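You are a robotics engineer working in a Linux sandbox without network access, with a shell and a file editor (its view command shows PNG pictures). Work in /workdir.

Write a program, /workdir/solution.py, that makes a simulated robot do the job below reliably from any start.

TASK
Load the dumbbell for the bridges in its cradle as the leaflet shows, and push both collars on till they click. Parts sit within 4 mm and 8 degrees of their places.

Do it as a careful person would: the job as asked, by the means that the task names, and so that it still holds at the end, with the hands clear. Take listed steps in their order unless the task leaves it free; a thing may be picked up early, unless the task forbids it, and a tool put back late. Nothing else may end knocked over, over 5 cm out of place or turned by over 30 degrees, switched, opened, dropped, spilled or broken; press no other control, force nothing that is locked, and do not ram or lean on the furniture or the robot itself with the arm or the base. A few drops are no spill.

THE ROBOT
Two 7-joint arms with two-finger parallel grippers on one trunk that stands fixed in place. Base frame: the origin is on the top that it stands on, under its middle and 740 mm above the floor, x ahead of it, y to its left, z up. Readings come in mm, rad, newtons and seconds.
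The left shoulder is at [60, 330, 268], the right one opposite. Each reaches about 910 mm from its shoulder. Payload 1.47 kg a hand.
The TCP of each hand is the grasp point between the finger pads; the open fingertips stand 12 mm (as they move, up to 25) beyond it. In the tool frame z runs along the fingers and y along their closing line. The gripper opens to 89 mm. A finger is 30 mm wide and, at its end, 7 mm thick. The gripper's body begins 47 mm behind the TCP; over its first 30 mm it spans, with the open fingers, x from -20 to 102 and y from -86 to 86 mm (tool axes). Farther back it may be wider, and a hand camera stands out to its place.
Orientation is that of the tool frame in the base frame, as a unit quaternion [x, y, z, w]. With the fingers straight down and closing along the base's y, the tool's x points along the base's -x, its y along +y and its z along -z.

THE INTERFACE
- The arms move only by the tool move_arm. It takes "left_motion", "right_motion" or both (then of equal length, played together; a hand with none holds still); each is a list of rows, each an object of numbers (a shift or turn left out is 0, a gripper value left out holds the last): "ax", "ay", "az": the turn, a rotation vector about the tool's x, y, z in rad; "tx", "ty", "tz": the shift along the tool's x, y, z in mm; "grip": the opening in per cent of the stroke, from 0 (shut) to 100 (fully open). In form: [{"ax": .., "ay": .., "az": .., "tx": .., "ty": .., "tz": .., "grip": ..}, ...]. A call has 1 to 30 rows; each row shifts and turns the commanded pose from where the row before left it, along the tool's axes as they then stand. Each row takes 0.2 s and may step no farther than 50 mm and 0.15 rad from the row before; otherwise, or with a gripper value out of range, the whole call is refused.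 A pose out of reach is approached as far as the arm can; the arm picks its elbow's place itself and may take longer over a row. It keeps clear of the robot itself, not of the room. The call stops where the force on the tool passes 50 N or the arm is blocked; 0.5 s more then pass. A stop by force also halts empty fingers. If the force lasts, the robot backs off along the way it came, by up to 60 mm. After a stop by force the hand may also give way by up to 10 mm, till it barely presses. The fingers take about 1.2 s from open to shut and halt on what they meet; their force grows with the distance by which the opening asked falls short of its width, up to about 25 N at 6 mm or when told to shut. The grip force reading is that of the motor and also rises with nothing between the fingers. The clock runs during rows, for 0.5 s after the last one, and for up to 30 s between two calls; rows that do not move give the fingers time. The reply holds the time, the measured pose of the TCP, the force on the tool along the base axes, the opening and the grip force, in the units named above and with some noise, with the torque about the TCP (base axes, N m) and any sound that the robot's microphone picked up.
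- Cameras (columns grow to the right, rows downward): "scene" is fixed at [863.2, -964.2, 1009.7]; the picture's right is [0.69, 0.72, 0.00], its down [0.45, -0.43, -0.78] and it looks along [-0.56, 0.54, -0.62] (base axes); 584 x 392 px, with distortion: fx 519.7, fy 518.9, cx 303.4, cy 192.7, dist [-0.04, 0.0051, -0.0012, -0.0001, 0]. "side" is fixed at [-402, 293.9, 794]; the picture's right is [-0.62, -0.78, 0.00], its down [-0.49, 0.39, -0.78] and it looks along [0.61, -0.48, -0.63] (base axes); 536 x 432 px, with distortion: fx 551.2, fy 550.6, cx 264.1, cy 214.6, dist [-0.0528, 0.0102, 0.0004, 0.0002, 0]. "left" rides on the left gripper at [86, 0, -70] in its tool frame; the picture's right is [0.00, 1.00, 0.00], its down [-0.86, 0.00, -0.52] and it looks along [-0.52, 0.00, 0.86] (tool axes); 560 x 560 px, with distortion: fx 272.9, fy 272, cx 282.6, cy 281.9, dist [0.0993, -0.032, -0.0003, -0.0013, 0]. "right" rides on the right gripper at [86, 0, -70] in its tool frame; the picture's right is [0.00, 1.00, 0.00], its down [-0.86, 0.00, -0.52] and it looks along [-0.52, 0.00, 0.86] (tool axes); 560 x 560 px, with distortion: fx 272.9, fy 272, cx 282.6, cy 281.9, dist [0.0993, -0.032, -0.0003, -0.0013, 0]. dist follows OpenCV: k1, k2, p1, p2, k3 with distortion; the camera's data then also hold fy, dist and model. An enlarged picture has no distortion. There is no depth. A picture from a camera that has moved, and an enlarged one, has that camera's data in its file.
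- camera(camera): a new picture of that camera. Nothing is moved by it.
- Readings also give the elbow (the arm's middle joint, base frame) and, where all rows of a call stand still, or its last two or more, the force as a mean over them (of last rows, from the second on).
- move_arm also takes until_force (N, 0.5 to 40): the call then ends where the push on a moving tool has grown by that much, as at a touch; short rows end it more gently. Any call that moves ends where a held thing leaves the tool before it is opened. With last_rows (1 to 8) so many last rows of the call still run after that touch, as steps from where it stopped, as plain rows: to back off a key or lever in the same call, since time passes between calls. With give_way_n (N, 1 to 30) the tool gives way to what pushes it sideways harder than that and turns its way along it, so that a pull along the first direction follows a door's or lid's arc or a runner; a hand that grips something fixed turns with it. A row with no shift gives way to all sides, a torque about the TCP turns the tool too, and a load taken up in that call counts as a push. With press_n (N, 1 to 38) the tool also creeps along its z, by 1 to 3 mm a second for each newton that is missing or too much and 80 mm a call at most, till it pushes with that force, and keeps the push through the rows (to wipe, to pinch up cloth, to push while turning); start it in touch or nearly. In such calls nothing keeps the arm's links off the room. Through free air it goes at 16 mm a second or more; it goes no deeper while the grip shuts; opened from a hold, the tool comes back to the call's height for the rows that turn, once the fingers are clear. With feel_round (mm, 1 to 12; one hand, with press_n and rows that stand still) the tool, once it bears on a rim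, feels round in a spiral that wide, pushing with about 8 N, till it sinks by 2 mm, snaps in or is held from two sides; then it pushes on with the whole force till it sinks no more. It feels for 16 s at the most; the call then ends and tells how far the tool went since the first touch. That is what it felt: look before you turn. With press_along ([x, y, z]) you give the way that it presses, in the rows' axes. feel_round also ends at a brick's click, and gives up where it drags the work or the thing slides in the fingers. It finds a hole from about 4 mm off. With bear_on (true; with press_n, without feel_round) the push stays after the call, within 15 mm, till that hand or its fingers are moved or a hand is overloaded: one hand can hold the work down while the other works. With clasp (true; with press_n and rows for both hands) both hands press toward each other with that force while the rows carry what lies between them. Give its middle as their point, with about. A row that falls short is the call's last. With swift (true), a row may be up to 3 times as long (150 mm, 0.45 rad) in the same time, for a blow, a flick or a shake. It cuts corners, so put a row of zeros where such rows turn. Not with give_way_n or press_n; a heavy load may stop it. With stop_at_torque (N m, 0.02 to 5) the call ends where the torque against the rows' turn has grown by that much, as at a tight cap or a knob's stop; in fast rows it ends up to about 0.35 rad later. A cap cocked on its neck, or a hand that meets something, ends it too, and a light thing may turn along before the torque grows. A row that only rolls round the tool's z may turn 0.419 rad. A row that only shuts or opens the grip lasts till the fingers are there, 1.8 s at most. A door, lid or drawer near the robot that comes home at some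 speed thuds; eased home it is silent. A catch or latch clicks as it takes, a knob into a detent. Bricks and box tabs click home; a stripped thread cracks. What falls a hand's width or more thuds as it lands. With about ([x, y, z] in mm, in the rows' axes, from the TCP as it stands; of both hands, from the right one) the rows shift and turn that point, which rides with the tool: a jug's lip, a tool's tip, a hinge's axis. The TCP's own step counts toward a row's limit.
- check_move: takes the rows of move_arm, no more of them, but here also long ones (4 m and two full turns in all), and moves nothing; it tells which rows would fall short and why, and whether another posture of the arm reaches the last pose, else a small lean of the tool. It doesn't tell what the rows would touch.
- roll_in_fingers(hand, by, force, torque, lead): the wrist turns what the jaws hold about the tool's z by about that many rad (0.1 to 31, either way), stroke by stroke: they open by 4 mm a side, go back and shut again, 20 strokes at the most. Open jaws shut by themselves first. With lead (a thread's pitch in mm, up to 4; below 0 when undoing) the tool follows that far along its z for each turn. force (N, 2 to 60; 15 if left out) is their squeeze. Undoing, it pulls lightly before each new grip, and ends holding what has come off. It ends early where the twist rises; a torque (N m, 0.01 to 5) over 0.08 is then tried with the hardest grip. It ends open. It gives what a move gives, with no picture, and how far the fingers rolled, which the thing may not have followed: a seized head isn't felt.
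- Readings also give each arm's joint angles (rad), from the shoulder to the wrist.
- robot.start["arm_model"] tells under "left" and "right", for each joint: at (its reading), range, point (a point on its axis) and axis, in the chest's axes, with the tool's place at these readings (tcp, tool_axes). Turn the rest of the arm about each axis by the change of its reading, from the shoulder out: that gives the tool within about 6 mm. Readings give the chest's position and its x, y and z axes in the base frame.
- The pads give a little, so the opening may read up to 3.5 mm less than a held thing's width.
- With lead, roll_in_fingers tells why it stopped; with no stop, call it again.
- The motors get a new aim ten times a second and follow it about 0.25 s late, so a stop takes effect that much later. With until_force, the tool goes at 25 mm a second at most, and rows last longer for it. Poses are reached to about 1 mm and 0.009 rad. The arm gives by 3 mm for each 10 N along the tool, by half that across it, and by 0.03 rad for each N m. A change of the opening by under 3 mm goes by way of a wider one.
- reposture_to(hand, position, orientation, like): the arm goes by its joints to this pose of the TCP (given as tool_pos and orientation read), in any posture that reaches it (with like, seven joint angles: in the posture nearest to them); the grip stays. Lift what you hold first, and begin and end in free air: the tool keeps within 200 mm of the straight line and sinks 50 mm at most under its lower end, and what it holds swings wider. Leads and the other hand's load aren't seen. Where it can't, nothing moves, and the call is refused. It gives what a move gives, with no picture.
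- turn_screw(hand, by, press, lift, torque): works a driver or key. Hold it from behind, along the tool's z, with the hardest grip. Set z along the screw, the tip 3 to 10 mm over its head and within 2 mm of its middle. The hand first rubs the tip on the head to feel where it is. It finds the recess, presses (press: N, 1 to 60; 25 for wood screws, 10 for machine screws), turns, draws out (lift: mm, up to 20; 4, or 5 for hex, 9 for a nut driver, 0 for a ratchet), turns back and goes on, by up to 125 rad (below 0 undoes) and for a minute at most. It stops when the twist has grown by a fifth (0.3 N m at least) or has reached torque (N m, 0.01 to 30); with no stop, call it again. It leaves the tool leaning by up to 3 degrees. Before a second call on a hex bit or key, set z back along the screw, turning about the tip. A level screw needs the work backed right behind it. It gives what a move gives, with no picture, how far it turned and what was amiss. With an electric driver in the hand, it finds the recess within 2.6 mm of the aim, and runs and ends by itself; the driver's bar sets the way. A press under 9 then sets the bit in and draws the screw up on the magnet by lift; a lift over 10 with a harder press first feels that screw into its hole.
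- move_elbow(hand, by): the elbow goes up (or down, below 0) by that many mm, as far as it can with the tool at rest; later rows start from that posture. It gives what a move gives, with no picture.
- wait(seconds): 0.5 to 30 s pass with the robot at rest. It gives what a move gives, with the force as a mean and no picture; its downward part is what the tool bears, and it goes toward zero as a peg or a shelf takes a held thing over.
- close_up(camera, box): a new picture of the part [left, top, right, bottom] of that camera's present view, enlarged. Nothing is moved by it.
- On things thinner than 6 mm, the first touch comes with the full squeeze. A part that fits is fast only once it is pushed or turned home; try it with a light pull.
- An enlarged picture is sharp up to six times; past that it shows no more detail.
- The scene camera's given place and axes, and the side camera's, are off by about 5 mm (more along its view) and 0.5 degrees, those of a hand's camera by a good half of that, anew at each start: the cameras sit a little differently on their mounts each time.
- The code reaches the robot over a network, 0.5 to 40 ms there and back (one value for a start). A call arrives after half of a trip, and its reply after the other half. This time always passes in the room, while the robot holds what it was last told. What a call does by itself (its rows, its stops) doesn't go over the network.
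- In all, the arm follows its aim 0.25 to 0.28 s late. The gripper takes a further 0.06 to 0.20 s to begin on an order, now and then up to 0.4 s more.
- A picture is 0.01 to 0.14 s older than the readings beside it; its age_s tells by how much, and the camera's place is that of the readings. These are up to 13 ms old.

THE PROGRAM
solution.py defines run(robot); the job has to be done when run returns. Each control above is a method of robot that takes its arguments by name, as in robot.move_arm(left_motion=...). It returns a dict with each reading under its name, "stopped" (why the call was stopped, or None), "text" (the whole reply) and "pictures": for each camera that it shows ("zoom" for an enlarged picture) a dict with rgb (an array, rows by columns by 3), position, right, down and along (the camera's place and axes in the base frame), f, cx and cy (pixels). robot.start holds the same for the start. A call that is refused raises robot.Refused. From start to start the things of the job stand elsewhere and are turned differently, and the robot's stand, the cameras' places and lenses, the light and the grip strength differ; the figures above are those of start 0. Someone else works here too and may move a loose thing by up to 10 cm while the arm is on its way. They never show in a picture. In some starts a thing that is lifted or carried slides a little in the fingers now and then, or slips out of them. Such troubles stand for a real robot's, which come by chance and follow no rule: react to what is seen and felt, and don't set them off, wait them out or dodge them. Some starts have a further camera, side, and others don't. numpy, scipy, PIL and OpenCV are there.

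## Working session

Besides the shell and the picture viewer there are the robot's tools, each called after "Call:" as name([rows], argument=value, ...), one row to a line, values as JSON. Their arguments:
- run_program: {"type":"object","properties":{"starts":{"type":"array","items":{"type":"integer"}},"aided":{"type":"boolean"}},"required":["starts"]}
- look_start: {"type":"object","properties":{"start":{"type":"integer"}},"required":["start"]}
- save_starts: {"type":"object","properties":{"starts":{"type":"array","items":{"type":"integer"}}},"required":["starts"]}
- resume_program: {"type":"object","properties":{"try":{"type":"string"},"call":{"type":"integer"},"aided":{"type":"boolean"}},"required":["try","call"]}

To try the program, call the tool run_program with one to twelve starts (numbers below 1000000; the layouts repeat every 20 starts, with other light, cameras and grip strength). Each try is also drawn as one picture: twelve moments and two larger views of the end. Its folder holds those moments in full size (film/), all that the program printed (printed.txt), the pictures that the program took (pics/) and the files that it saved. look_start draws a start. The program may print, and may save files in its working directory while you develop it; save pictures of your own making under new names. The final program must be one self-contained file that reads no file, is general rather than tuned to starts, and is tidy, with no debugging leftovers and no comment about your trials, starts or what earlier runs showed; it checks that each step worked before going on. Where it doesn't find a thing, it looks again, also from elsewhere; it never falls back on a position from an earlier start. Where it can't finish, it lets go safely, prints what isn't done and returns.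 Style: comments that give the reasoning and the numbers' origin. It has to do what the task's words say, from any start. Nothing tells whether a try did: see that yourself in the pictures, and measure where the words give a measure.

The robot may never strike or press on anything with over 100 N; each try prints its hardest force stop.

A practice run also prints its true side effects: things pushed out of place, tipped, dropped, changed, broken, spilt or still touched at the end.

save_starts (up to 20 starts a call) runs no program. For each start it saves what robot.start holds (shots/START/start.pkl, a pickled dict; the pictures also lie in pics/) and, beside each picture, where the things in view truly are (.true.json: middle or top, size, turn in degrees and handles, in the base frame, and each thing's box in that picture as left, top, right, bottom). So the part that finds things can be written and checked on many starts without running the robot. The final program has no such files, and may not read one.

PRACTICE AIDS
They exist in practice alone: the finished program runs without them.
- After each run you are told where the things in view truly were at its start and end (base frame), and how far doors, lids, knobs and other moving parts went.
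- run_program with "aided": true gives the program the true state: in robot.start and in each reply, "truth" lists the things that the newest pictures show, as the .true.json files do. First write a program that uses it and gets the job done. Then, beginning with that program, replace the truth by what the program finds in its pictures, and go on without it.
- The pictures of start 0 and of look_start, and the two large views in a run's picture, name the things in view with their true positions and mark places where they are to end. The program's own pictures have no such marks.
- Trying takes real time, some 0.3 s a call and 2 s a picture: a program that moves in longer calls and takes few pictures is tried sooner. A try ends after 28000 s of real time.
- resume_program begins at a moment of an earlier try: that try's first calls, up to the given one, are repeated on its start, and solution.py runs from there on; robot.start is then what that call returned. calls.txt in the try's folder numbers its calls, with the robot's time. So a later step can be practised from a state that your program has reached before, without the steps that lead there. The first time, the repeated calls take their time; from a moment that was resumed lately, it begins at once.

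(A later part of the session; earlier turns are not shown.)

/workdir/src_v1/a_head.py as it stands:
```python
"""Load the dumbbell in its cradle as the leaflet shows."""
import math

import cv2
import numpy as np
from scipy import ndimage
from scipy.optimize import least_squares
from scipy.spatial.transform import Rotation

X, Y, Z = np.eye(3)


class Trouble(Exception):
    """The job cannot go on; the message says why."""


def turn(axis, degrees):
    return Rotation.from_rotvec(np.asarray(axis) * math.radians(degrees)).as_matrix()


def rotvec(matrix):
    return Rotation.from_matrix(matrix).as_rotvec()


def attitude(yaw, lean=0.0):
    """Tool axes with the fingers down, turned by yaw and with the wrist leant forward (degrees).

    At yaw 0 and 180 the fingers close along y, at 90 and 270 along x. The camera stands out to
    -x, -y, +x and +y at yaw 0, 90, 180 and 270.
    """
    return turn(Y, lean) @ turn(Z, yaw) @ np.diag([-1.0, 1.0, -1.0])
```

```bash
cd /workdir && ls && wc -l src/*.py && cat mk.sh && cat res.py && cat tmp/b1.py
```

```text
devlib.py
fitdev.py
head.py
kin.py
mk.sh
pics
res.py
runs
sh.py
shots
solution.py
src
src_v1
start0
sv.py
t1.py
t2.py
t3.py
t4.py
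t5.py
t6.py
t7.py
tmp
tv1.py
tv2.py
tv3.py
tv4.py
tv5.py
tv6.py
tv7.py
v1.py
v2.py
vis.py
   45 src/a_head.py
  145 src/b_arm.py
  190 src/c_vision.py
  141 src/d_hand.py
   36 src/dev_log.py
    1 src/dev_model.py
   33 src/dev_tail.py
  128 src/e_station.py
  458 src/f_job.py
   32 src/t_look.py
   62 src/t_mech.py
   22 src/t_reach.py
 1293 total
#!/bin/bash
cd /workdir
P="src/a_head.py src/b_arm.py src/c_vision.py src/d_hand.py src/e_station.py src/f_job.py"
if [ "$1" = final ]; then cat $P > solution.py
else cat $P src/dev_model.py src/dev_log.py src/dev_tail.py $1 > solution.py; fi
python -c "import ast;ast.parse(open('solution.py').read())" && python -c "import solution" && wc -l solution.py
# python res.py RUN body.py : dev build that resumes with the calibration of RUN and runs body(job, spy)
import sys,pickle,subprocess,numpy as np
from scipy.spatial.transform import Rotation
V=pickle.load(open('runs/%s/views.pkl'%sys.argv[1],'rb'))
mount={};gain={};poses=[]
for v in V:
    mount[v['hand']]=list(map(float,v['mount']))
    if np.ndim(v['gain']): gain[v['hand']]=list(map(float,v['gain']))
    if v.get('who')=='calibrate': poses.append((v['p'],v['R']))
origin=np.mean([p for p,_ in poses],axis=0).tolist(); axes=Rotation.from_matrix([R for _,R in poses]).mean().as_matrix().tolist()
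open('tmp/res_tail.py','w').write('''
STATE=%r
def setup(job,done):
    """done: (left count, right count) of parts gone from the racks; all but 'lost' are loaded"""
    st=job.station
    for h,(gone,loaded) in zip(job.hands,done):
        items=[(q,st.place(x,h.side*y,q.height)) for q,x,y in((LARGE,123,186),(LARGE,123,232),(SMALL,121,278),(COLLAR,118.5,324))]
        _stock(st,h.side,items); st.stock=[i for i in st.stock if not any(i is j for j in items[:gone])]
        st.loaded+=[(q,st.on_axis(h,home)) for q,home in STEPS[:loaded]]
def _run(spy):
    r=spy.r
    start=dict(r.wait(seconds=0.5)); start['arm_model']=ARM_MODEL
    start['pictures']={n:r.camera(camera=n)['pictures'][n] for n in ('left','right')}
    spy.start=start
    job=Job(spy); job.station=Station(np.array(STATE['origin']),np.array(STATE['axes']),[h.linkage.shoulder for h in job.hands])
    for h in job.hands:
        h.mount=np.array(STATE['mount'].get(h.name,[0]*6)); h.gain=np.array(STATE['gain'].get(h.name,[1,1,1.]))
    try: body(job,spy)
    except (Trouble,Again,spy.Refused) as why: print('Not done:',repr(why))
'''%dict(origin=origin,axes=axes,mount=mount,gain=gain)+open(sys.argv[2]).read())
subprocess.run(['./mk.sh','tmp/res_tail.py'])
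print(origin)
def body(job,spy):
    setup(job,[(1,0),(0,0)]); h=job.left
    job.missing.append('x'); job.attempt(h,'x',lambda t: job.load(h,LARGE,70,1))
```

```bash
cd /workdir && cat src/a_head.py src/b_arm.py
```

```text
"""Load the dumbbell in its cradle as the leaflet shows."""
import math
import re

import cv2
import numpy as np
from scipy import ndimage
from scipy.optimize import least_squares
from scipy.spatial.transform import Rotation

X, Y, Z = np.eye(3)


class Trouble(Exception):
    """The job cannot go on; the message says why."""


    """This attempt failed, but a new one may work."""


def unit(vector):
    return vector / np.linalg.norm(vector)


def turn(axis, degrees):
    return Rotation.from_rotvec(np.asarray(axis) * math.radians(degrees)).as_matrix()


def rotvec(matrix):
    return Rotation.from_matrix(matrix).as_rotvec()


def between(R0, R1, part):
    return R0 @ Rotation.from_rotvec(part * rotvec(R0.T @ R1)).as_matrix()


def attitude(yaw, lean=0.0):
    """Tool axes with the fingers down, turned by yaw and with the wrist leant forward (degrees).

    At yaw 0 and 180 the fingers close along y, at 90 and 270 along x. The camera stands out to
    -x, -y, +x and +y at yaw 0, 90, 180 and 270.
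    """
    return turn(Y, lean) @ turn(Z, yaw) @ np.diag([-1.0, 1.0, -1.0])


# ---------------------------------------------------------------------------------- the arms

class Linkage:
    """An arm's joints, after robot.start["arm_model"]."""

    def __init__(self, model, chest):
        self.at = np.array(model["at"])
        self.low, self.high = np.array(model["range"]).T
        self.points = np.array(model["point"]) + chest
        self.axes = np.array(model["axis"]) / np.linalg.norm(model["axis"], axis=1)[:, None]
        self.tcp = np.array(model["tcp"]) + chest
        self.tool = np.array(model["tool_axes"]).T
        self.shoulder = self.points[0]

    def forward(self, q):
        """The TCP, the tool's axes, and how far to the left the elbow's housing stands."""
        turns = Rotation.from_rotvec(self.axes * (q - self.at)[:, None]).as_matrix()
        R, t = np.eye(3), np.zeros(3)
        for i, (point, step) in enumerate(zip(self.points, turns)):
            if i == 3:  # the housing's middle lies 85 mm out along the elbow's axis
                elbow = (R @ point + t)[1] + 85 * max((R @ self.axes[i])[1], 0.0)
            t = t + R @ (point - step @ point)
            R = R @ step
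        return R @ self.tcp + t, R @ self.tool, elbow

    def posture(self, p, R, q):
        """Joint angles near q for a pose, and the mm by which they miss it.

        Left to itself, the folded left arm swings its elbow out to the wall beside the table. So
        the spare joint is spent on keeping the elbow inside the shoulder's line (y = 330), as
        far as that leaves each joint 0.25 rad of travel and the arm roughly upright.
        """
        def misfit(q):
            at, axes, elbow = self.forward(q)
            cramped = np.maximum(0.25 - np.minimum(q - self.low, self.high - q), 0)
            return np.r_[at - p, 200 * rotvec(axes.T @ R), 0.012 * max(elbow - 330, 0),
                         5 * cramped, 0.8 * q[2], 0.5 * q[4]]

        fits = []
        for roll in (-2.0, 0.0, 2.0):  # the last joint spans almost a full turn: try its thirds
            seed = np.clip(np.r_[q[:6], roll], self.low + 0.01, self.high - 0.01)
            fits.append(least_squares(misfit, seed, bounds=(self.low, self.high), max_nfev=60))
        best = min(fits, key=lambda fit: fit.cost)
        return best.x, np.linalg.norm(best.fun[:6])


class Arm:
    """One arm with its gripper. Poses are in the base frame."""

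    def __init__(self, robot, name):
        self.robot, self.name = robot, name
        self.side = 1 if name == "left" else -1
        self.linkage = Linkage(robot.start["arm_model"][name], robot.start["chest position"])
        self.clicked = False
        self.note(robot.start)
        self.aim = self.p, self.R  # rows count from the commanded pose, so that is tracked

    def note(self, reply):
        name = self.name
        self.p = np.array(reply[name + "_tool_pos"], float)
        self.R = Rotation.from_quat(reply[name + "_orientation"]).as_matrix()
        self.q = np.array(reply[name + "_joint angles"], float)
        self.force = np.array(reply[name + "_ft_force"], float)
        self.moment = np.array(reply[name + "_moment"], float)
        self.width = reply[name + "_width"]
        self.stopped, self.text = reply["stopped"], reply["text"]
        for sound in re.findall(r"\b(snap|pop)\b", self.text):  # a catch that takes, or lets go
            self.clicked = sound == "snap"
        return reply

    def play(self, rows, **options):
        return self.note(self.robot.move_arm(**{self.name + "_motion": rows}, **options))

    def line(self, p, R=None, step=20.0, touch=None, press=None):
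        """Go straight, step mm a row; returns whether it got there.

        With touch it goes only till the push grows by so many N; with press it bears down so hard.
        """
        p0, R0 = self.aim
        p, R = np.array(p, float), R0 if R is None else R
        way, swing = p - p0, rotvec(R0.T @ R)
        n = max(1, math.ceil(np.linalg.norm(way) / step), math.ceil(np.linalg.norm(swing) / 0.07))
        rows = [dict(zip(("tx", "ty", "tz", "ax", "ay", "az"),
                         (np.r_[between(R0, R, i / n).T @ way, swing] / n).tolist())) for i in range(n)]
        options = {"until_force": touch} if touch else {}
        if press:
            options = {"press_n": press, "press_along": (-R0[2]).tolist()}
        short = False
        for i in range(0, n, 30):
            self.play(rows[i:i + 30], **options)
            short = short or "short by" in self.text
            if self.stopped and "on the row's line" in self.stopped and not short:
                part = (self.p - p0) @ way / max(way @ way, 1e-9)
                self.aim = p0 + part * way, between(R0, R, np.clip(part, 0, 1))
                return False
            if self.stopped:
                break
        if short or press or self.stopped:  # the robot then counts on from where it is
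            self.aim = self.p, self.R
            return not self.stopped and np.linalg.norm(p - self.p) < 3
        self.aim = p, R
        return True

    def shift(self, by, **options):
        return self.line(self.aim[0] + by, **options)

    def settle(self, p, point=np.zeros(3), within=0.8):
        """Bring a point of the tool (tool axes) to p: a move ends a mm or two off, readings don't."""
        for _ in range(3):
            miss = p - (self.p + self.R @ point)
            if np.linalg.norm(miss) < within or np.linalg.norm(miss) > 8:
                break
            self.shift(0.6 * miss)
        return np.linalg.norm(p - (self.p + self.R @ point))

    def travel(self, p, R):
        """Go through free air by the joints, in legs short enough to stay near the straight line."""
        p0, R0 = self.aim
        p = np.array(p, float)
        q1 = self.linkage.posture(p, R, self.q)[0]
        q0 = self.q
        n = max(1, math.ceil(np.linalg.norm(p - p0) / 150), math.ceil(np.abs(q1 - q0)[:6].max() / 0.6))
        for i in range(1, n + 1):
            # The joints' way round decides how the hand turns: the short way may be out of range.
            q = q0 + (q1 - q0) * i / n
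            axes = R if i == n else self.linkage.forward(q)[1]
            at = p0 + (p - p0) * i / n
            like = q1 if i == n else self.linkage.posture(at, axes, q)[0]
            quaternion = Rotation.from_matrix(axes).as_quat()
            self.note(self.robot.reposture_to(hand=self.name, position=at.tolist(),
                                              orientation=quaternion.tolist(), like=like.tolist()))
            self.aim = at, Rotation.from_quat(quaternion).as_matrix()
            if self.stopped:
                self.aim = self.p, self.R
                raise Again(f"the arm was stopped on its way: {self.stopped}")

    def open_to(self, mm):
        self.play([{"grip": min(100.0, mm / 0.89)}])

    def feel(self):
        """The mean force on the tool at rest; a single reading has 0.5 N of noise."""
        self.note(self.robot.wait(seconds=0.8))
        return self.force
```

```bash
cd /workdir && cat src/c_vision.py
```

```text
# ------------------------------------------------------------------------- shapes and pictures
# A shape is a list of convex lumps, each given by its corners in the thing's own frame, in mm.
# The sizes were measured in close pictures.

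def prism(corners, y0, y1):
    return np.array([[x, y, z] for x, z in corners for y in (y0, y1)], float)


def slab(half_x, y0, y1, z0, z1):
    return prism([(-half_x, z0), (half_x, z0), (half_x, z1), (-half_x, z1)], y0, y1)


def circle(radius, n=72):
    angles = np.arange(n) * 2 * math.pi / n
    return radius * np.c_[np.cos(angles), np.sin(angles)]


def disc(radius, half, bevel):
    return np.r_[prism(circle(radius), bevel - half, half - bevel),
                 prism(circle(radius - bevel), -half, half)]


CRADLE = [slab(50, -56, 56, 0, 6)]
for _y in ((41.6, 52.9), (-52.9, -41.6)):  # two uprights, each with two horns beside its notch
    CRADLE += [slab(27.7, *_y, 6, 45.8)]
    CRADLE += [prism([(s * 16.2, 45.8), (s * 27.7, 45.8), (s * 27.7, 74.2), (s * 22.2, 74.2),
                      (s * 16.2, 64.7)], *_y) for s in (1, -1)]
# The bar's dark handle. The shiny hexagons at its ends mirror it, so the dark reaches to their tops.
HANDLE = [np.r_[prism(circle(15), -48, 48), prism([(-8, 18), (8, 18)], -56, 56)]]


def darkness(rgb):
    return -np.log(rgb.mean(axis=-1) + 20)


def blueness(rgb):
    return np.log((rgb[..., 2] + 40) / (rgb[..., 0] + 40))


def redness(rgb):
    return np.log((rgb[..., 0] + 40) / (rgb[..., 1] + 40))


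class View:
    """An enlarged picture (so without distortion), and where its camera truly stands.

    mount is the camera's error on its mount, in its own axes: a shift in mm, a turn in mrad.
    gain takes the colour cast out.
    """

    def __init__(self, picture, mount, gain=1.0):
        self.rgb = gain * cv2.GaussianBlur(picture["rgb"].astype(np.float32), (0, 0), 0.8)
        self.f, self.centre = picture["f"], np.array([picture["cx"], picture["cy"]])
        self.given_eye = np.array(picture["position"], float)
        self.given_axes = Rotation.from_matrix([picture[k] for k in ("right", "down", "along")]).as_matrix()
        self.remount(mount)

    def remount(self, mount):
        self.mount = mount
        self.eye = self.given_eye + mount[:3] @ self.given_axes
        self.axes = Rotation.from_rotvec(-mount[3:] / 1000).as_matrix() @ self.given_axes

    def pixels(self, points):
        local = (points - self.eye) @ self.axes.T
        return self.centre + self.f * local[..., :2] / np.maximum(local[..., 2:], 1.0)

    def at_height(self, pixel, z):
        ray = np.r_[(np.asarray(pixel) - self.centre) / self.f, 1] @ self.axes
        return self.eye + ray * (z - self.eye[2]) / min(ray[2], -1e-6)

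    def scale(self, point):
        """Pixels to a mm at that point."""
        return self.f / ((point - self.eye) @ self.axes[2])

    @staticmethod
    def sample(image, pixels):
        return ndimage.map_coordinates(image, [pixels[..., 1], pixels[..., 0]], order=1, cval=np.nan)

    def cover(self, shape, p, R, margin):
        """The pixels of a shape, and of margin mm round it."""
        image = np.zeros(self.rgb.shape[:2], np.uint8)
        if (p - self.eye) @ self.axes[2] > 80:  # else it is beside or behind the camera
            for lump in shape:
                hull = cv2.convexHull(self.pixels(p + lump @ R.T).round().astype(np.int32))
                cv2.fillConvexPoly(image, hull, 1)
                cv2.polylines(image, [hull], True, 1, max(1, round(2 * margin * self.scale(p))))
        return image > 0

    def outline(self, shape, p, R):
        """Points on a shape's silhouette, 2 mm apart (its own frame), and their outward normals."""
        step = 2 * self.scale(p)
        corners = [self.pixels(p + lump @ R.T).astype(np.float32) for lump in shape]
        rings = [cv2.convexHull(c, returnPoints=False)[:, 0] for c in corners]
        points, normals = [], []
        for k, (lump, c, ring) in enumerate(zip(shape, corners, rings)):
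            ring = np.r_[ring, ring[0]]
            sides = np.diff(c[ring], axis=0)
            ends = np.r_[0, np.cumsum(np.linalg.norm(sides, axis=1))]
            for s in np.arange(step / 2, ends[-1], step):
                i = np.searchsorted(ends, s) - 1
                part = (s - ends[i]) / (ends[i + 1] - ends[i])
                normal = np.array([sides[i, 1], -sides[i, 0]]) / (ends[i + 1] - ends[i])
                beyond = tuple(map(float, c[ring[i]] + part * sides[i] + step * normal))
                if all(cv2.pointPolygonTest(corners[m][rings[m]], beyond, False) < 0
                       for m in range(len(shape)) if m != k):
                    points.append(lump[ring[i]] * (1 - part) + lump[ring[i + 1]] * part)
                    normals.append(normal)
        return np.array(points), np.array(normals)

    def edges(self, shade, pixels, normals, reach):
        """Where the shade falls most steeply along each normal, and by how much it falls there."""
        steps = np.arange(-reach - 3, reach + 3.01, 0.5)
        profile = self.sample(shade, pixels[:, None] + normals[:, None] * steps[:, None])
        fall = np.nan_to_num(-ndimage.gaussian_filter1d(profile, 2.5, axis=1, order=1))[:, 6:-6]
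        best, rows = fall.argmax(axis=1), np.arange(len(pixels))
        drop = np.nan_to_num(profile[rows, best] - profile[rows, best + 12])
        return pixels + normals * steps[best + 6][:, None], drop


def fit(views, shape, shade, p, R, doubt, reaches, mount_doubt=np.zeros(6)):
    """Move a shape till its silhouette lies on the edges in the views.

    doubt is how far the first guess may be off: a shift (mm) and a turn (degrees) in the base's
    axes; 0 holds a value fixed. mount_doubt frees the camera's mount too. reaches are the mm
    searched for an edge, round by round. Returns the pose and the share of the outline that fits.
    """
    shades = [shade(view.rgb) for view in views]
    doubt, mount = np.r_[doubt, mount_doubt], views[0].mount
    free = doubt > 0

    def placed(x):
        change = np.zeros(12)
        change[free] = x * doubt[free]
        if free[6:].any():
            for view in views:
                view.remount(mount + change[6:])
        return p + change[:3], Rotation.from_rotvec(np.radians(change[3:6])).as_matrix() @ R

    def gaps(x, found):
        at, axes = placed(x)
        return np.concatenate([((view.pixels(at + points @ axes.T) - edge) * normals).sum(axis=1)
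                               / view.scale(p) for view, points, normals, edge in found])

    x = np.zeros(free.sum())
    trust = 1.2 if free[6:].any() else 0.3  # a view's points share its pose's noise, 0.25 mm
    for reach in reaches:
        at, axes = placed(x)
        found, count = [], 0
        for view, image in zip(views, shades):
            points, normals = view.outline(shape, at, axes)
            edge, drop = view.edges(image, view.pixels(at + points @ axes.T), normals,
                                    max(2, round(reach * view.scale(p))))
            clear = drop > 0.12  # grain and soft shadows stay under this
            found.append((view, points[clear], normals[clear], edge[clear]))
            count += len(points)
        soft = max(0.3, reach / 5)  # wider gaps than this count less and less: they are other edges
        x = least_squares(lambda x: np.r_[soft * np.arcsinh(gaps(x, found) / soft), trust * x], x).x
    near = max(0.7, 1.0 / views[0].scale(p))  # 0.7 mm, or a pixel in a far picture
    return *placed(x), (np.abs(gaps(x, found)) < near).sum() / max(count, 1)


def search(views, shades, shape, places, turns, solid=True):
    """The place and turn at which a shape stands out best; shades are high where it may be.

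    A solid shape must also be so in its middle.
    """
    best = -np.inf, None, None
    cells = np.floor((places[:, :2] - places[:, :2].min(axis=0)) / 64)
    for cell in np.unique(cells, axis=0):  # the silhouette changes little within such a cell
        some = places[(cells == cell).all(axis=1)]
        for R in turns:
            scores = 0
            for view, shade in zip(views, shades):
                points, normals = view.outline(shape, some.mean(axis=0), R)
                pixels = view.pixels(some[:, None] + points[::3] @ R.T)
                across = 4 * view.scale(some[0]) * normals[::3]
                inside, outside = view.sample(shade, pixels - across), view.sample(shade, pixels + across)
                if solid:
                    inside = np.minimum(inside, view.sample(shade, view.pixels(some))[:, None])
                scores = scores + np.clip(np.nan_to_num(inside - outside), -0.5, 0.5).mean(axis=1)
            if scores.max() > best[0]:
                best = scores.max(), some[scores.argmax()], R
    return best[1:]


def grid(middle, half_x, half_y, half_z=0, step=4):
    ticks = [np.arange(-half, half + 1, step) for half in (half_x, half_y, half_z)]
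    return middle + np.stack(np.meshgrid(*ticks), axis=-1).reshape(-1, 3)
```

```bash
cd /workdir && cat src/d_hand.py src/e_station.py
```

```text
class Part:
    """A ring that goes on the bar. Its own y is its axis.

    height is that of its middle when it stands in the rack; held is where its middle is to lie in
    the tool's axes, with the fingers on its faces or across its rim.
    """

    def __init__(self, name, colour, radius, half, bevel, height, held, across):
        self.name, self.colour, self.radius, self.half, self.height = name, colour, radius, half, height
        self.held, self.across = np.array(held, float), across
        self.width = 2 * (radius if across else half)
        self.turn = turn(Z, 90 if across else 0)  # its own axes in the tool's
        self.shape = [disc(radius, half, bevel)]
        self.shade = blueness if colour == "blue" else redness

    def mask(self, rgb):
        """Its colour, in a picture where the table is a grey of 140.

        There the wooden racks reach a redness of 0.2, orange lies at 0.3 to 0.55 and red beyond;
        glints on steel reach a blueness of 0.45, and the blue plates lie above 0.65.
        """
        red, blue = redness(rgb), blueness(rgb)
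        if self.colour == "blue":
            return blue > 0.55
        is_red = (red > 0.5) & (red > -0.72 * blue)
        if self.colour == "red":
            return is_red
        return (red > 0.27) & (blue < -0.55) & ~ndimage.binary_dilation(is_red, iterations=3)

    def spots(self, view, z, hidden=False):
        """The middles of the patches of its colour and of about its size, taken to be at height z."""
        mask = ndimage.binary_closing(self.mask(view.rgb) & ~np.asarray(hidden), iterations=2)
        labels = ndimage.label(mask)[0]
        found = []
        for i, (rows, columns) in enumerate(ndimage.find_objects(labels), 1):
            p = view.at_height([(columns.start + columns.stop - 1) / 2, (rows.start + rows.stop - 1) / 2], z)
            area = (labels[rows, columns] == i).sum() / view.scale(p) ** 2
            if area > 1.5 * self.radius * self.half:  # edge-on it covers 4 x radius x half
                found.append(p)
        return found

    def patch(self, view, near):
        """Its colour as a shade for a search, blurred by 2 mm to bridge the search's steps."""
        return ndimage.gaussian_filter(0.5 * self.mask(view.rgb), 2 * view.scale(near))

    def locate(self, views, hidden, near):
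        """Its pose, however it stands or lies within 30 mm of near, and the share of outline that fits."""
        shades = [np.where(known, np.nan, self.patch(view, near)) for view, known in zip(views, hidden)]
        turns = [turn(Z, yaw) @ turn(X, 90 - tilt)  # about 16 degrees apart
                 for tilt, count, span in ((0, 1, 360), (20, 8, 360), (40, 15, 360), (58, 20, 360),
                                           (74, 22, 360), (90, 12, 180))
                 for yaw in np.arange(count) * span / count]
        p = np.r_[near[:2], 35]
        for half, step in ((30, 6), (9, 3)):
            p, R = search(views, shades, self.shape, grid(p, half, half, half, step), turns, solid=False)
        return fit(views, self.shape, self.shade, p, R, [5, 5, 5, 10, 10, 10], [7, 5, 3, 2, 1.5, 1.5])

    def depth(self, held):
        """How far the fingertips reach onto it: past a plate's rim, or past a collar's widest."""
        return fingertip(self.width) - held[2] + (0 if self.across else self.radius)


# A plate is held by its faces, so high that the fingertips (25 mm past the TCP) pass 5 mm clear of
# the sleeve. A collar is held across its rim, as deep as the rack's top lets the fingertips go.
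LARGE = Part("large plate", "blue", 48, 5.5, 1.8, height=53, held=(9, 0, 43), across=False)
SMALL = Part("small plate", "orange", 38, 4.5, 1.0, height=43, held=(9, 0, 43), across=False)
COLLAR = Part("collar", "red", 22, 10, 2.3, height=37, held=(0, 0, 12.5), across=True)


class Hand(Arm):
    """An arm with the camera on its gripper."""

    def __init__(self, robot, name):
        super().__init__(robot, name)
        self.mount, self.gain = np.zeros(6), 1.0
        self.lens = View(robot.start["pictures"][name], self.mount)
        self.lens_pose = self.p, self.R
        self.trail = []  # the poses by which what it holds came from its place

    def look(self, point=None, radius=0.0):
        """A picture taken at rest: the whole view, or radius mm round a point."""
        self.feel()
        size = min(self.lens.rgb.shape[:2])
        middle, half = np.full(2, size / 2), size / 2
        if point is not None:
            p, R = self.lens_pose
            point = p + R @ self.R.T @ (point - self.p)  # where the first picture would show it
            half = np.clip(abs(radius * self.lens.scale(point)), size / 12, size / 2)
            middle = np.clip(self.lens.pixels(point), half, size - half)
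        box = [int(v) for v in (*(middle - half), *(middle + half))]
        return View(self.robot.close_up(camera=self.name, box=box)["pictures"]["zoom"], self.mount, self.gain)

    def where(self, point):
        return self.p + self.R @ point

    def holds(self, width):
        """The pads give, so the opening reads up to 3.5 mm under the width that it holds."""
        return width - 4.5 < self.width < width + 2

    def check_hold(self, width):
        if not self.holds(width):
            self.trail = []
            raise Again("it slipped out of the fingers")

    def reach_in(self, p, back=40):
        """Come along the fingers to p, the last part gently."""
        forward = self.aim[1][:, 2]
        self.line(p - back * forward)
        self.settle(p - back * forward)
        if not self.shift(back * forward, step=6, touch=8) and (p - self.p) @ forward > 4:
            raise Again("the fingers met something on their way in")

    def take(self, p, width):
        """Bring the TCP to p and close on a thing that wide."""
        self.reach_in(p)
        self.trail = [(self.p, self.aim[1])]
        self.open_to(0)
        if not self.holds(width):
            self.trail = []
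            raise Again("the fingers did not close on it")

    def carry(self, width, p, R=None):
        arrived = self.line(p, R, step=5, touch=20)  # well over the weight that comes on in lifting
        self.check_hold(width)
        if not arrived and np.linalg.norm(p - self.p) > 10:
            raise Again("the way was blocked")
        self.trail.append((self.p, self.aim[1]))

    def release(self, opening, back):
        self.trail = []
        self.open_to(opening)
        self.shift(-back * self.R[:, 2], step=15)

    def let_go(self):
        """Put back what it holds by the way that it came, and get clear."""
        for p, R in reversed(self.trail):
            if self.line(self.aim[0] + p - self.p, R, step=5, touch=8):
                self.settle(p)
        self.release(self.width + 10, 90 if self.p[2] < 180 else 0)


# ------------------------------------------------------------------------------- the station

TIP = 131.0  # the sleeves end this far from the bar's middle
PLAY = 2.3  # the hexagons stand this far outside the cradle's uprights, so the bar can slide
AXIS_HEIGHT = 61.5  # the notches' floor and the handle's radius
BAR_HEIGHT = 20.5  # of its axis when it lies on its hexagons


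def fingertip(opening):
    """How far the fingertips stand beyond the TCP: 25 mm when shut, 12 when open."""
    return 25 - 13 * (min(opening, 89) / 89) ** 1.7


def gripper(opening):
    """Points on the fingers, the body, the camera and the wrist, in the tool's axes."""
    tip, half = fingertip(opening), opening / 2
    points = []
    for back in np.linspace(0, tip + 47, 9):  # a finger is 7 mm thick at its end, and grows
        thick = np.interp(back, [0, 25, 70], [7, 14, 42])
        points += [(x, side * (half + t), tip - back) for x in (-15, 0, 15) for side in (1, -1)
                   for t in (0, thick / 2, thick)]
    points += [(x, y, z) for x in (-20, 20) for y in np.linspace(-1, 1, 11) * (42 + half) for z in (-47, -77)]
    points += [(x, y, z) for x, z in ((45, -47), (75, -47), (102, -47), (117, -70), (110, -100))
               for y in (-25, -8, 8, 25)]
    points += [(x, y, z) for x, y in circle(48, 12) for z in range(-100, -281, -30)]
    return np.array(points, float)


def sweep(points, poses):
    """Where points of the tool pass in straight moves through these poses, after the first."""
    return np.concatenate([p0 + part * (p1 - p0) + points @ between(R0, R1, part).T
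                           for (p0, R0), (p1, R1) in zip(poses, poses[1:])
                           for part in np.linspace(0, 1, 13)[1:]])


class Station:
    """The cradle's frame (x toward the leaflet, y along the bar), and what stands round it."""

    def __init__(self, origin, axes, pedestals):
        self.origin, self.axes, self.pedestals = origin, axes, pedestals
        self.stock, self.loaded = [], []  # (part, its middle): in the racks, and on the bar
        self.rack_ends = {}  # for each side, the x of the rack's middle and how far out it begins
        mast = self.local(np.zeros(3))  # it stands at the base frame's origin, on a bracket
        self.boxes = [((-50, -56, 0), (50, 56, 6)), ((-28, -53, 0), (28, 53, 75)),
                      ((-21, -66, 41), (21, 66, 82)), ((-13, -TIP - PLAY, 49), (13, TIP + PLAY, 74)),
                      (mast + (-60, -50, 0), mast + (78, 50, 115)), (mast + (-30, -30, 0), mast + (30, 30, 999))]

    def place(self, x, y, z):
        return self.origin + self.axes @ [x, y, z]

    def local(self, p):
        return (p - self.origin) @ self.axes

    def on_axis(self, hand, along):
        return self.place(0, hand.side * along, AXIS_HEIGHT)

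    def along(self, hand, point):
        """How far out along the bar a point of the tool is, on that hand's side."""
        return hand.side * self.local(hand.where(point))[1]

    def outward(self, hand):
        return hand.side * self.axes[:, 1]

    def pose(self, yaw, lean=0.0):
        return self.axes @ attitude(yaw, lean)

    def room(self, hand):
        """From the sleeve's end to the axis of that arm's pedestal."""
        return np.linalg.norm((self.on_axis(hand, TIP) - hand.linkage.shoulder)[:2])

    def add_rack(self, side, stock):
        """A rack is 100 mm wide and 24 high, and ends 21 mm past its first and last slot."""
        self.stock += stock
        x, y, _ = self.local(np.array([p for _, p in stock])).T
        self.boxes.append(((np.median(x) - 52, y.min() - 23, 0), (np.median(x) + 52, y.max() + 23, 24)))
        self.rack_ends[side] = np.median(x), np.abs(y).min() - 21

    def clearance(self, points):
        """How far the points stay from everything there, in mm; below 0 if one is inside."""
        local = self.local(points)
        x, y, z = local.T
        # The leaflet's foot is 195 mm before the cradle; it leans back by 36 degrees.
        gaps = [z, np.maximum.reduce([0.81 * (192 + 0.725 * z - x), np.abs(y) - 245, z - 268])]
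        gaps += [np.maximum(low - local, local - high).max(axis=1) for low, high in self.boxes]
        for part, middle in self.stock + self.loaded:
            x, y, z = (local - self.local(middle)).T
            gaps.append(np.maximum(np.hypot(x, z) - part.radius, np.abs(y) - part.half) - 2)
        # The pedestals' radius is 47 mm, and the robot keeps a margin of its own to them.
        gaps += [np.linalg.norm((points - pedestal)[:, :2], axis=1) - 65 for pedestal in self.pedestals]
        return np.min(gaps)

    def known(self, view, part):
        """The pixels of such parts whose places are known."""
        covers = [view.cover(part.shape, p, self.axes, 4) for other, p in self.stock + self.loaded if other is part]
        return np.any(covers + [np.zeros(view.rgb.shape[:2], bool)], axis=0)

    def best_grip(self, hand, grips, opening, usual, onward=()):
        """Of these TCP poses, the one nearest to the usual turn that has room; None if none has.

        onward are shifts from the grip, for which there must be room too.
        """
        def cost(grip):
            p, R = grip
            poses = [(p - 80 * R[:, 2], R), grip] + [(p + shift, R) for shift in onward]
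            room = self.clearance(sweep(gripper(opening), poses))
            # With its wrist (250 mm behind the TCP) within 205 mm of the pedestal's axis, the arm
            # folds into itself; and the last joint's travel ends where the camera points back.
            cramped = 205 - np.linalg.norm((p - 250 * R[:, 2] - hand.linkage.shoulder)[:2])
            if room < -2 or cramped > 25 or min(R[0, 0], between(R, usual, 0.5)[0, 0]) < -0.5:
                return np.inf
            return math.degrees(np.linalg.norm(rotvec(usual.T @ R))) + 3 * max(cramped, 0) + 12 * max(2 - room, 0)

        costs = [cost(grip) for grip in grips]
        return grips[np.argmin(costs)] if np.isfinite(min(costs)) else None

    def low_way(self, points, start, end):
        """The lowest way from one pose to over another that leaves these points of the tool 14 mm of room.

        What slips out on a low way does not fall far.
        """
        (p0, R0), (p1, R1) = start, end
        ways = [[(p0 + rise * up / up[2], R0), (np.r_[p1[:2], max(p0[2] + rise, p1[2])], R1)]
                for rise in range(16, 161, 4) for up in (Z, -R0[:, 2])]
        touching = min(self.clearance(p0 + points @ R0.T), 0)  # a thing at rest touches its support
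        return max(ways, key=lambda way: min(self.clearance(sweep(points, way)), 14)
                   + min(self.clearance(sweep(points, [start, way[0]])) - touching + 1, 0))
```

```bash
cd /workdir && sed -n 1,240p src/f_job.py
```

```text
# ----------------------------------------------------------------------------------- the job
# The leaflet's steps 3 to 6, with each part's place along the bar in mm from its middle: the
# plates rest against the hexagon (it ends at 64) and one another, and the collar's catch follows.

STEPS = [(LARGE, 70.0), (LARGE, 81.0), (SMALL, 91.0), (COLLAR, 106.5)]
TRIES = 6


class Job:
    def __init__(self, robot):
        self.robot = robot
        self.left, self.right = self.hands = [Hand(robot, "left"), Hand(robot, "right")]
        self.station = None
        self.missing = ["the bar"] + [f"the {hand.name} {part.name} at {home:.0f} mm"
                                      for part, home in STEPS for hand in self.hands]

    def park(self, hand):
        """Over its own rack: clear of the other hand, and with the whole side in view."""
        hand.travel(self.station.place(175, hand.side * 250, 260), self.station.pose(180, 10))

    # ------------------------------------------------------------------ step 1: the cradle

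    def find_cradle(self):
        for hand in self.hands:  # the leaflet stands 265 mm high
            hand.line([*hand.p[:2], max(hand.p[2], 380)])
        self.right.travel([300, -480, 330], attitude(180, 10))
        for x, y in ((240, -60), (240, 90), (250, -170), (330, -60)):
            self.left.travel([x, y, 330], attitude(180))
            view = self.left.look()
            p, R = search([view], [darkness(view.rgb)], CRADLE, grid(np.array([x - 70, y, 0]), 100, 240),
                          [turn(Z, yaw) for yaw in (-8, 0, 8)])
            p, R, share = fit([view], CRADLE, darkness, p, R, [8, 8, 0, 0, 0, 5], [6, 3, 2])
            if share > 0.6:
                break
        else:
            raise Trouble("the cradle was not found")
        pedestals = [hand.linkage.shoulder for hand in self.hands]
        self.station = Station(p, R, pedestals)
        places, turns = zip(*[self.calibrate(hand) for hand in self.hands])
        self.station = Station(np.mean(places, axis=0), between(*turns, 0.5), pedestals)
        for hand in self.hands:
            self.take_stock(hand)

    def calibrate(self, hand):
        """See the cradle from three sides: that tells its place from the camera's mounting error."""
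        station = self.station
        hand.open_to(60)
        for lift in (0, 25):
            views = []
            for yaw, lean, at in ((90, 12, (65, -20, 190)), (180, 5, (45, 0, 170)), (270, 12, (65, 20, 190))):
                hand.travel(station.place(*at) + lift * Z, station.pose(yaw, lean))
                views.append(hand.look(station.place(0, 0, 30), 95))
            p, R, share = fit(views, CRADLE, darkness, station.origin, station.axes, [6, 6, 0, 0, 0, 2],
                              [9, 6, 4, 2, 1.5, 1.5], mount_doubt=[2, 2, 4, 4, 4, 4])
            if share > 0.7:
                hand.mount = views[0].mount
                self.park(hand)
                return p, R
        raise Trouble(f"the {hand.name} camera does not make out the cradle")

    def take_stock(self, hand):
        """Learn the table's colour in this camera, and what stands in this side's rack."""
        station = self.station
        view = hand.look()
        table = view.pixels(grid(station.place(70, hand.side * 200, 0), 110, 220))
        hand.gain = 140 / np.array([np.nanmedian(view.sample(view.rgb[..., c], table)) for c in range(3)])
        view.rgb *= hand.gain
        # Past x = 190 are the pictures on the leaflet.
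        stock = [(part, p) for part in (LARGE, SMALL, COLLAR) for p in part.spots(view, part.height)
                 if 60 < station.local(p)[0] < 190 and 0 < hand.side * station.local(p)[1] < 400]
        if stock:
            station.add_rack(hand.side, stock)

    # --------------------------------------------------------------------- step 2: the bar

    def find_bar(self, hand):
        """Ends with the fingers over the handle; returns the bar's middle."""
        station = self.station
        for y in (0, 110, -110):
            hand.travel(station.place(115, y, 330), station.pose(180))
            view = hand.look()
            p, R = search([view], [darkness(view.rgb)], HANDLE, grid(station.place(115, y, BAR_HEIGHT), 80, 180),
                          [turn(Z, yaw) for yaw in range(-90, 90, 6)])
            p, R, share = fit([view], HANDLE, darkness, p, R, [6, 6, 0, 0, 0, 6], [5, 3, 2])
            if share < 0.6:
                continue
            hand.travel(p + 130 * Z, R @ attitude(90))
            seen, R, share = fit([hand.look(p, 140)], HANDLE, darkness, p, R, [6, 6, 0, 0, 0, 6], [5, 3, 2, 1.5])
            if share < 0.65 or np.linalg.norm(seen - p) > 5:
                raise Again("the bar is no longer where it was")
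            hand.line(seen + 84 * Z, R @ attitude(90))
            return seen
        # Slipped into the cradle, the dark handle doesn't show against it; the fingers will tell.
        R = station.pose(90, 10)
        hand.travel(station.on_axis(hand, 0) - 110 * R[:, 2], R)
        return station.on_axis(hand, 0)

    @staticmethod
    def bar_in_hand(hand, held):
        """The bar's middle in the tool's axes, from where the handle meets the nearer flange.

        The pads fix all but its slide along its length, which is the tool's x.
        """
        corner = held + [56, 0, -BAR_HEIGHT]
        view = hand.look(hand.where(corner), 35)
        line = corner + np.outer(np.arange(-15, 15.1, 0.25), X)
        shade = np.mean([view.sample(darkness(view.rgb), view.pixels(hand.p + (line + y * Y) @ hand.R.T))
                         for y in range(-5, 6)], axis=0)
        # The first step to the light counts, for the flange's far edge glints as well.
        lighter = np.flatnonzero(shade[:-6] - shade[6:] > 0.25)
        if not len(lighter) or np.ptp(shade[:lighter[0] + 1]) > 0.3:
            return None
        return held + line[lighter[0] + 5] - corner

    def seat_bar(self, hand):
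        station = self.station
        hand.open_to(52)
        p = self.find_bar(hand)
        hand.take(p - 9 * hand.aim[1][:, 2], 30)  # 9 mm over the axis, the fingertips stay off the table
        held = self.bar_in_hand(hand, hand.R.T @ (p - hand.p) * [1, 0, 1])
        if held is None or abs(held[0]) > 10:
            raise Again("the handle is not gripped in its middle")
        over = AXIS_HEIGHT + 42  # the hexagons pass 8 mm over the horns
        hand.carry(30, hand.aim[0] + (over - p[2]) * Z)
        R = station.pose(90, 10)  # leaning keeps the wrist off the mast behind the cradle
        for aside in (0, 3, -3, 6, -6):
            hand.carry(30, station.place(0, aside, over) - R @ held, R)
            seen = self.bar_in_hand(hand, held)
            held = held if seen is None else seen
            hand.settle(station.place(0, aside, over), held)
            hand.shift(-52 * Z, step=4, touch=6)
            hand.feel()
            hand.check_hold(30)
            if hand.where(held)[2] < AXIS_HEIGHT + 10:  # a hexagon that lands on the horns stops it 16 mm high
                return hand.release(42, 110)
            hand.shift(20 * Z)
        raise Again("the bar does not go down into the cradle")

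    # ------------------------------------------------------- steps 3 to 6: finding a part

    def find_stray(self, hand, part):
        """The middle and turn of such a part that is neither in stock nor loaded, however it lies."""
        station, tried = self.station, []
        for x, y in ((175, 250), (175, 90), (110, 180), (175, -90), (175, 370)):
            hand.travel(station.place(x, hand.side * y, 260), station.pose(180, 10))
            view = hand.look()
            spots = part.spots(view, 30, station.known(view, part))
            for spot in sorted(spots, key=lambda p: np.linalg.norm(p - station.place(90, hand.side * 190, 30))):
                x, y, _ = station.local(spot)
                if not (-130 < x < 200 and -200 < hand.side * y < 430) or any(
                        np.linalg.norm(spot - other) < 15 for other in tried):
                    continue
                tried.append(spot)
                views = []
                for yaw in (90, 180, 270):  # two pictures leave open which way a ring tilts
                    R = station.pose(yaw, 10)
                    hand.travel(station.place(np.clip(x, 110, 150), y, 200) + 35 * R[:, 0] * [1, 1, 0], R)
                    views.append(hand.look(spot, part.radius + 55))
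                p, R, share = part.locate(views, [station.known(view, part) for view in views], spot)
                if share > 0.45:
                    return p, R
        raise Trouble(f"no {part.name} is to be found on the {hand.name} side")

    def confirm(self, hand, part, p, turned, grip):
        """Look from 75 mm before the grip till the part is where the grip expects it; returns its middle."""
        offset, R = grip[0] - p, grip[1]
        for _ in range(3):
            hand.travel(p + offset - 75 * R[:, 2], R)
            view = hand.look(p, part.radius + 25)
            seen, _, share = fit([view], part.shape, part.shade, p, turned, [8, 8, 4, 0, 0, 3], [9, 5, 3, 1.5, 1.5])
            if share > 0.6 and np.linalg.norm(seen - p) < 4:
                return seen
            if share < 0.4:
                break
            p = seen
        raise Again(f"the {part.name} is not where it seemed to be")

    @staticmethod
    def part_in_hand(hand, part, held):
        """The part's middle in the tool's axes, as the camera sees it now: it may have slid."""
        view = hand.look(hand.where(held), part.radius + 26)
        hand.check_hold(part.width)
        p, R = hand.where(held), hand.R @ part.turn
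        places = p + grid(4 * Z, 12, 0, 14, step=2) @ hand.R.T
        seen, _ = search([view], [part.patch(view, p)], part.shape, places, [R], solid=False)
        fits = [fit([view], part.shape, part.shade, guess, R, [6, 6, 6, 0, 0, 0], [7, 5, 3, 1.5, 1.5])
                for guess in (p, seen)]
        seen, _, share = max(fits, key=lambda found: found[2])
        # The fingers hide some of it, so a small change is more likely an error than a slide.
        if share < 0.45 or np.linalg.norm(seen - p) < 2:
            return held
        return hand.R.T @ (seen - hand.p) * [1, 0, 1]

    # ------------------------------------------------------- steps 3 to 6: loading a part

    def usual(self, hand, part, lean):
        """The tool's turn with the part held square to the bar; a collar's puts the camera outboard."""
        return self.station.pose(180 + 90 * hand.side if part is COLLAR else 180, lean)

    def pick(self, hand, part, p, turned):
        """Grip a standing or leaning part; returns its middle in the tool's axes, or None if there's no way."""
        axis = turned[:, 1]
        if abs(axis[2]) > 0.85:
            return None
        down, grips = unit(axis[2] * axis - Z), []
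        for lean in range(-48, 49, 3):
            z = turn(axis, lean) @ down
            for a in (axis, -axis):
                R = np.c_[a, np.cross(z, a), z] if part is COLLAR else np.c_[np.cross(a, z), a, z]
                grips.append((p - R @ part.held, R))
        opening = 56 if part is COLLAR else 30
        grip = self.station.best_grip(hand, grips, opening, self.usual(hand, part, 6 if part is COLLAR else 12))
        if grip is None:
            return None
        hand.open_to(opening)
        p = self.confirm(hand, part, p, turned, grip)
        hand.take(p - grip[1] @ part.held, part.width)
        return hand.R.T @ (p - hand.p) * [1, 0, 1]

    def bring(self, hand, part, held):
        """Carry the part to before the sleeve's end, from the front; returns how it is held, and the turn."""
        station = self.station
        # A collar's fingers stand out past its face, and have to pass the sleeve's end too.
        before = TIP + PLAY + (17 if part.across else part.half + 5)
        R = self.usual(hand, part, 15 if part.across else 12)
        stage = station.place(115, hand.side * (before + 2), AXIS_HEIGHT) - R @ held
        points = np.r_[gripper(part.width), held + part.shape[0][::3] @ part.turn]
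        lifted, (stage, R) = station.low_way(points, hand.aim, (stage, R))
        hand.carry(part.width, *lifted)
        gripped, held = held, self.part_in_hand(hand, part, held)
        if part.depth(held) < 0.6 * part.depth(part.held):
            raise Again("it slid down to the fingertips")
        sunk = max((hand.R @ (gripped - held))[2], 0)
        if sunk > 1:
            hand.carry(part.width, hand.aim[0] + sunk * Z)
        hand.carry(part.width, stage + sunk * Z, R)
        if hand.where(held)[2] > 100:  # from high up the gripper would come down on the loaded plates
            hand.carry(part.width, hand.aim[0] - (hand.where(held)[2] - 90) * Z)
```

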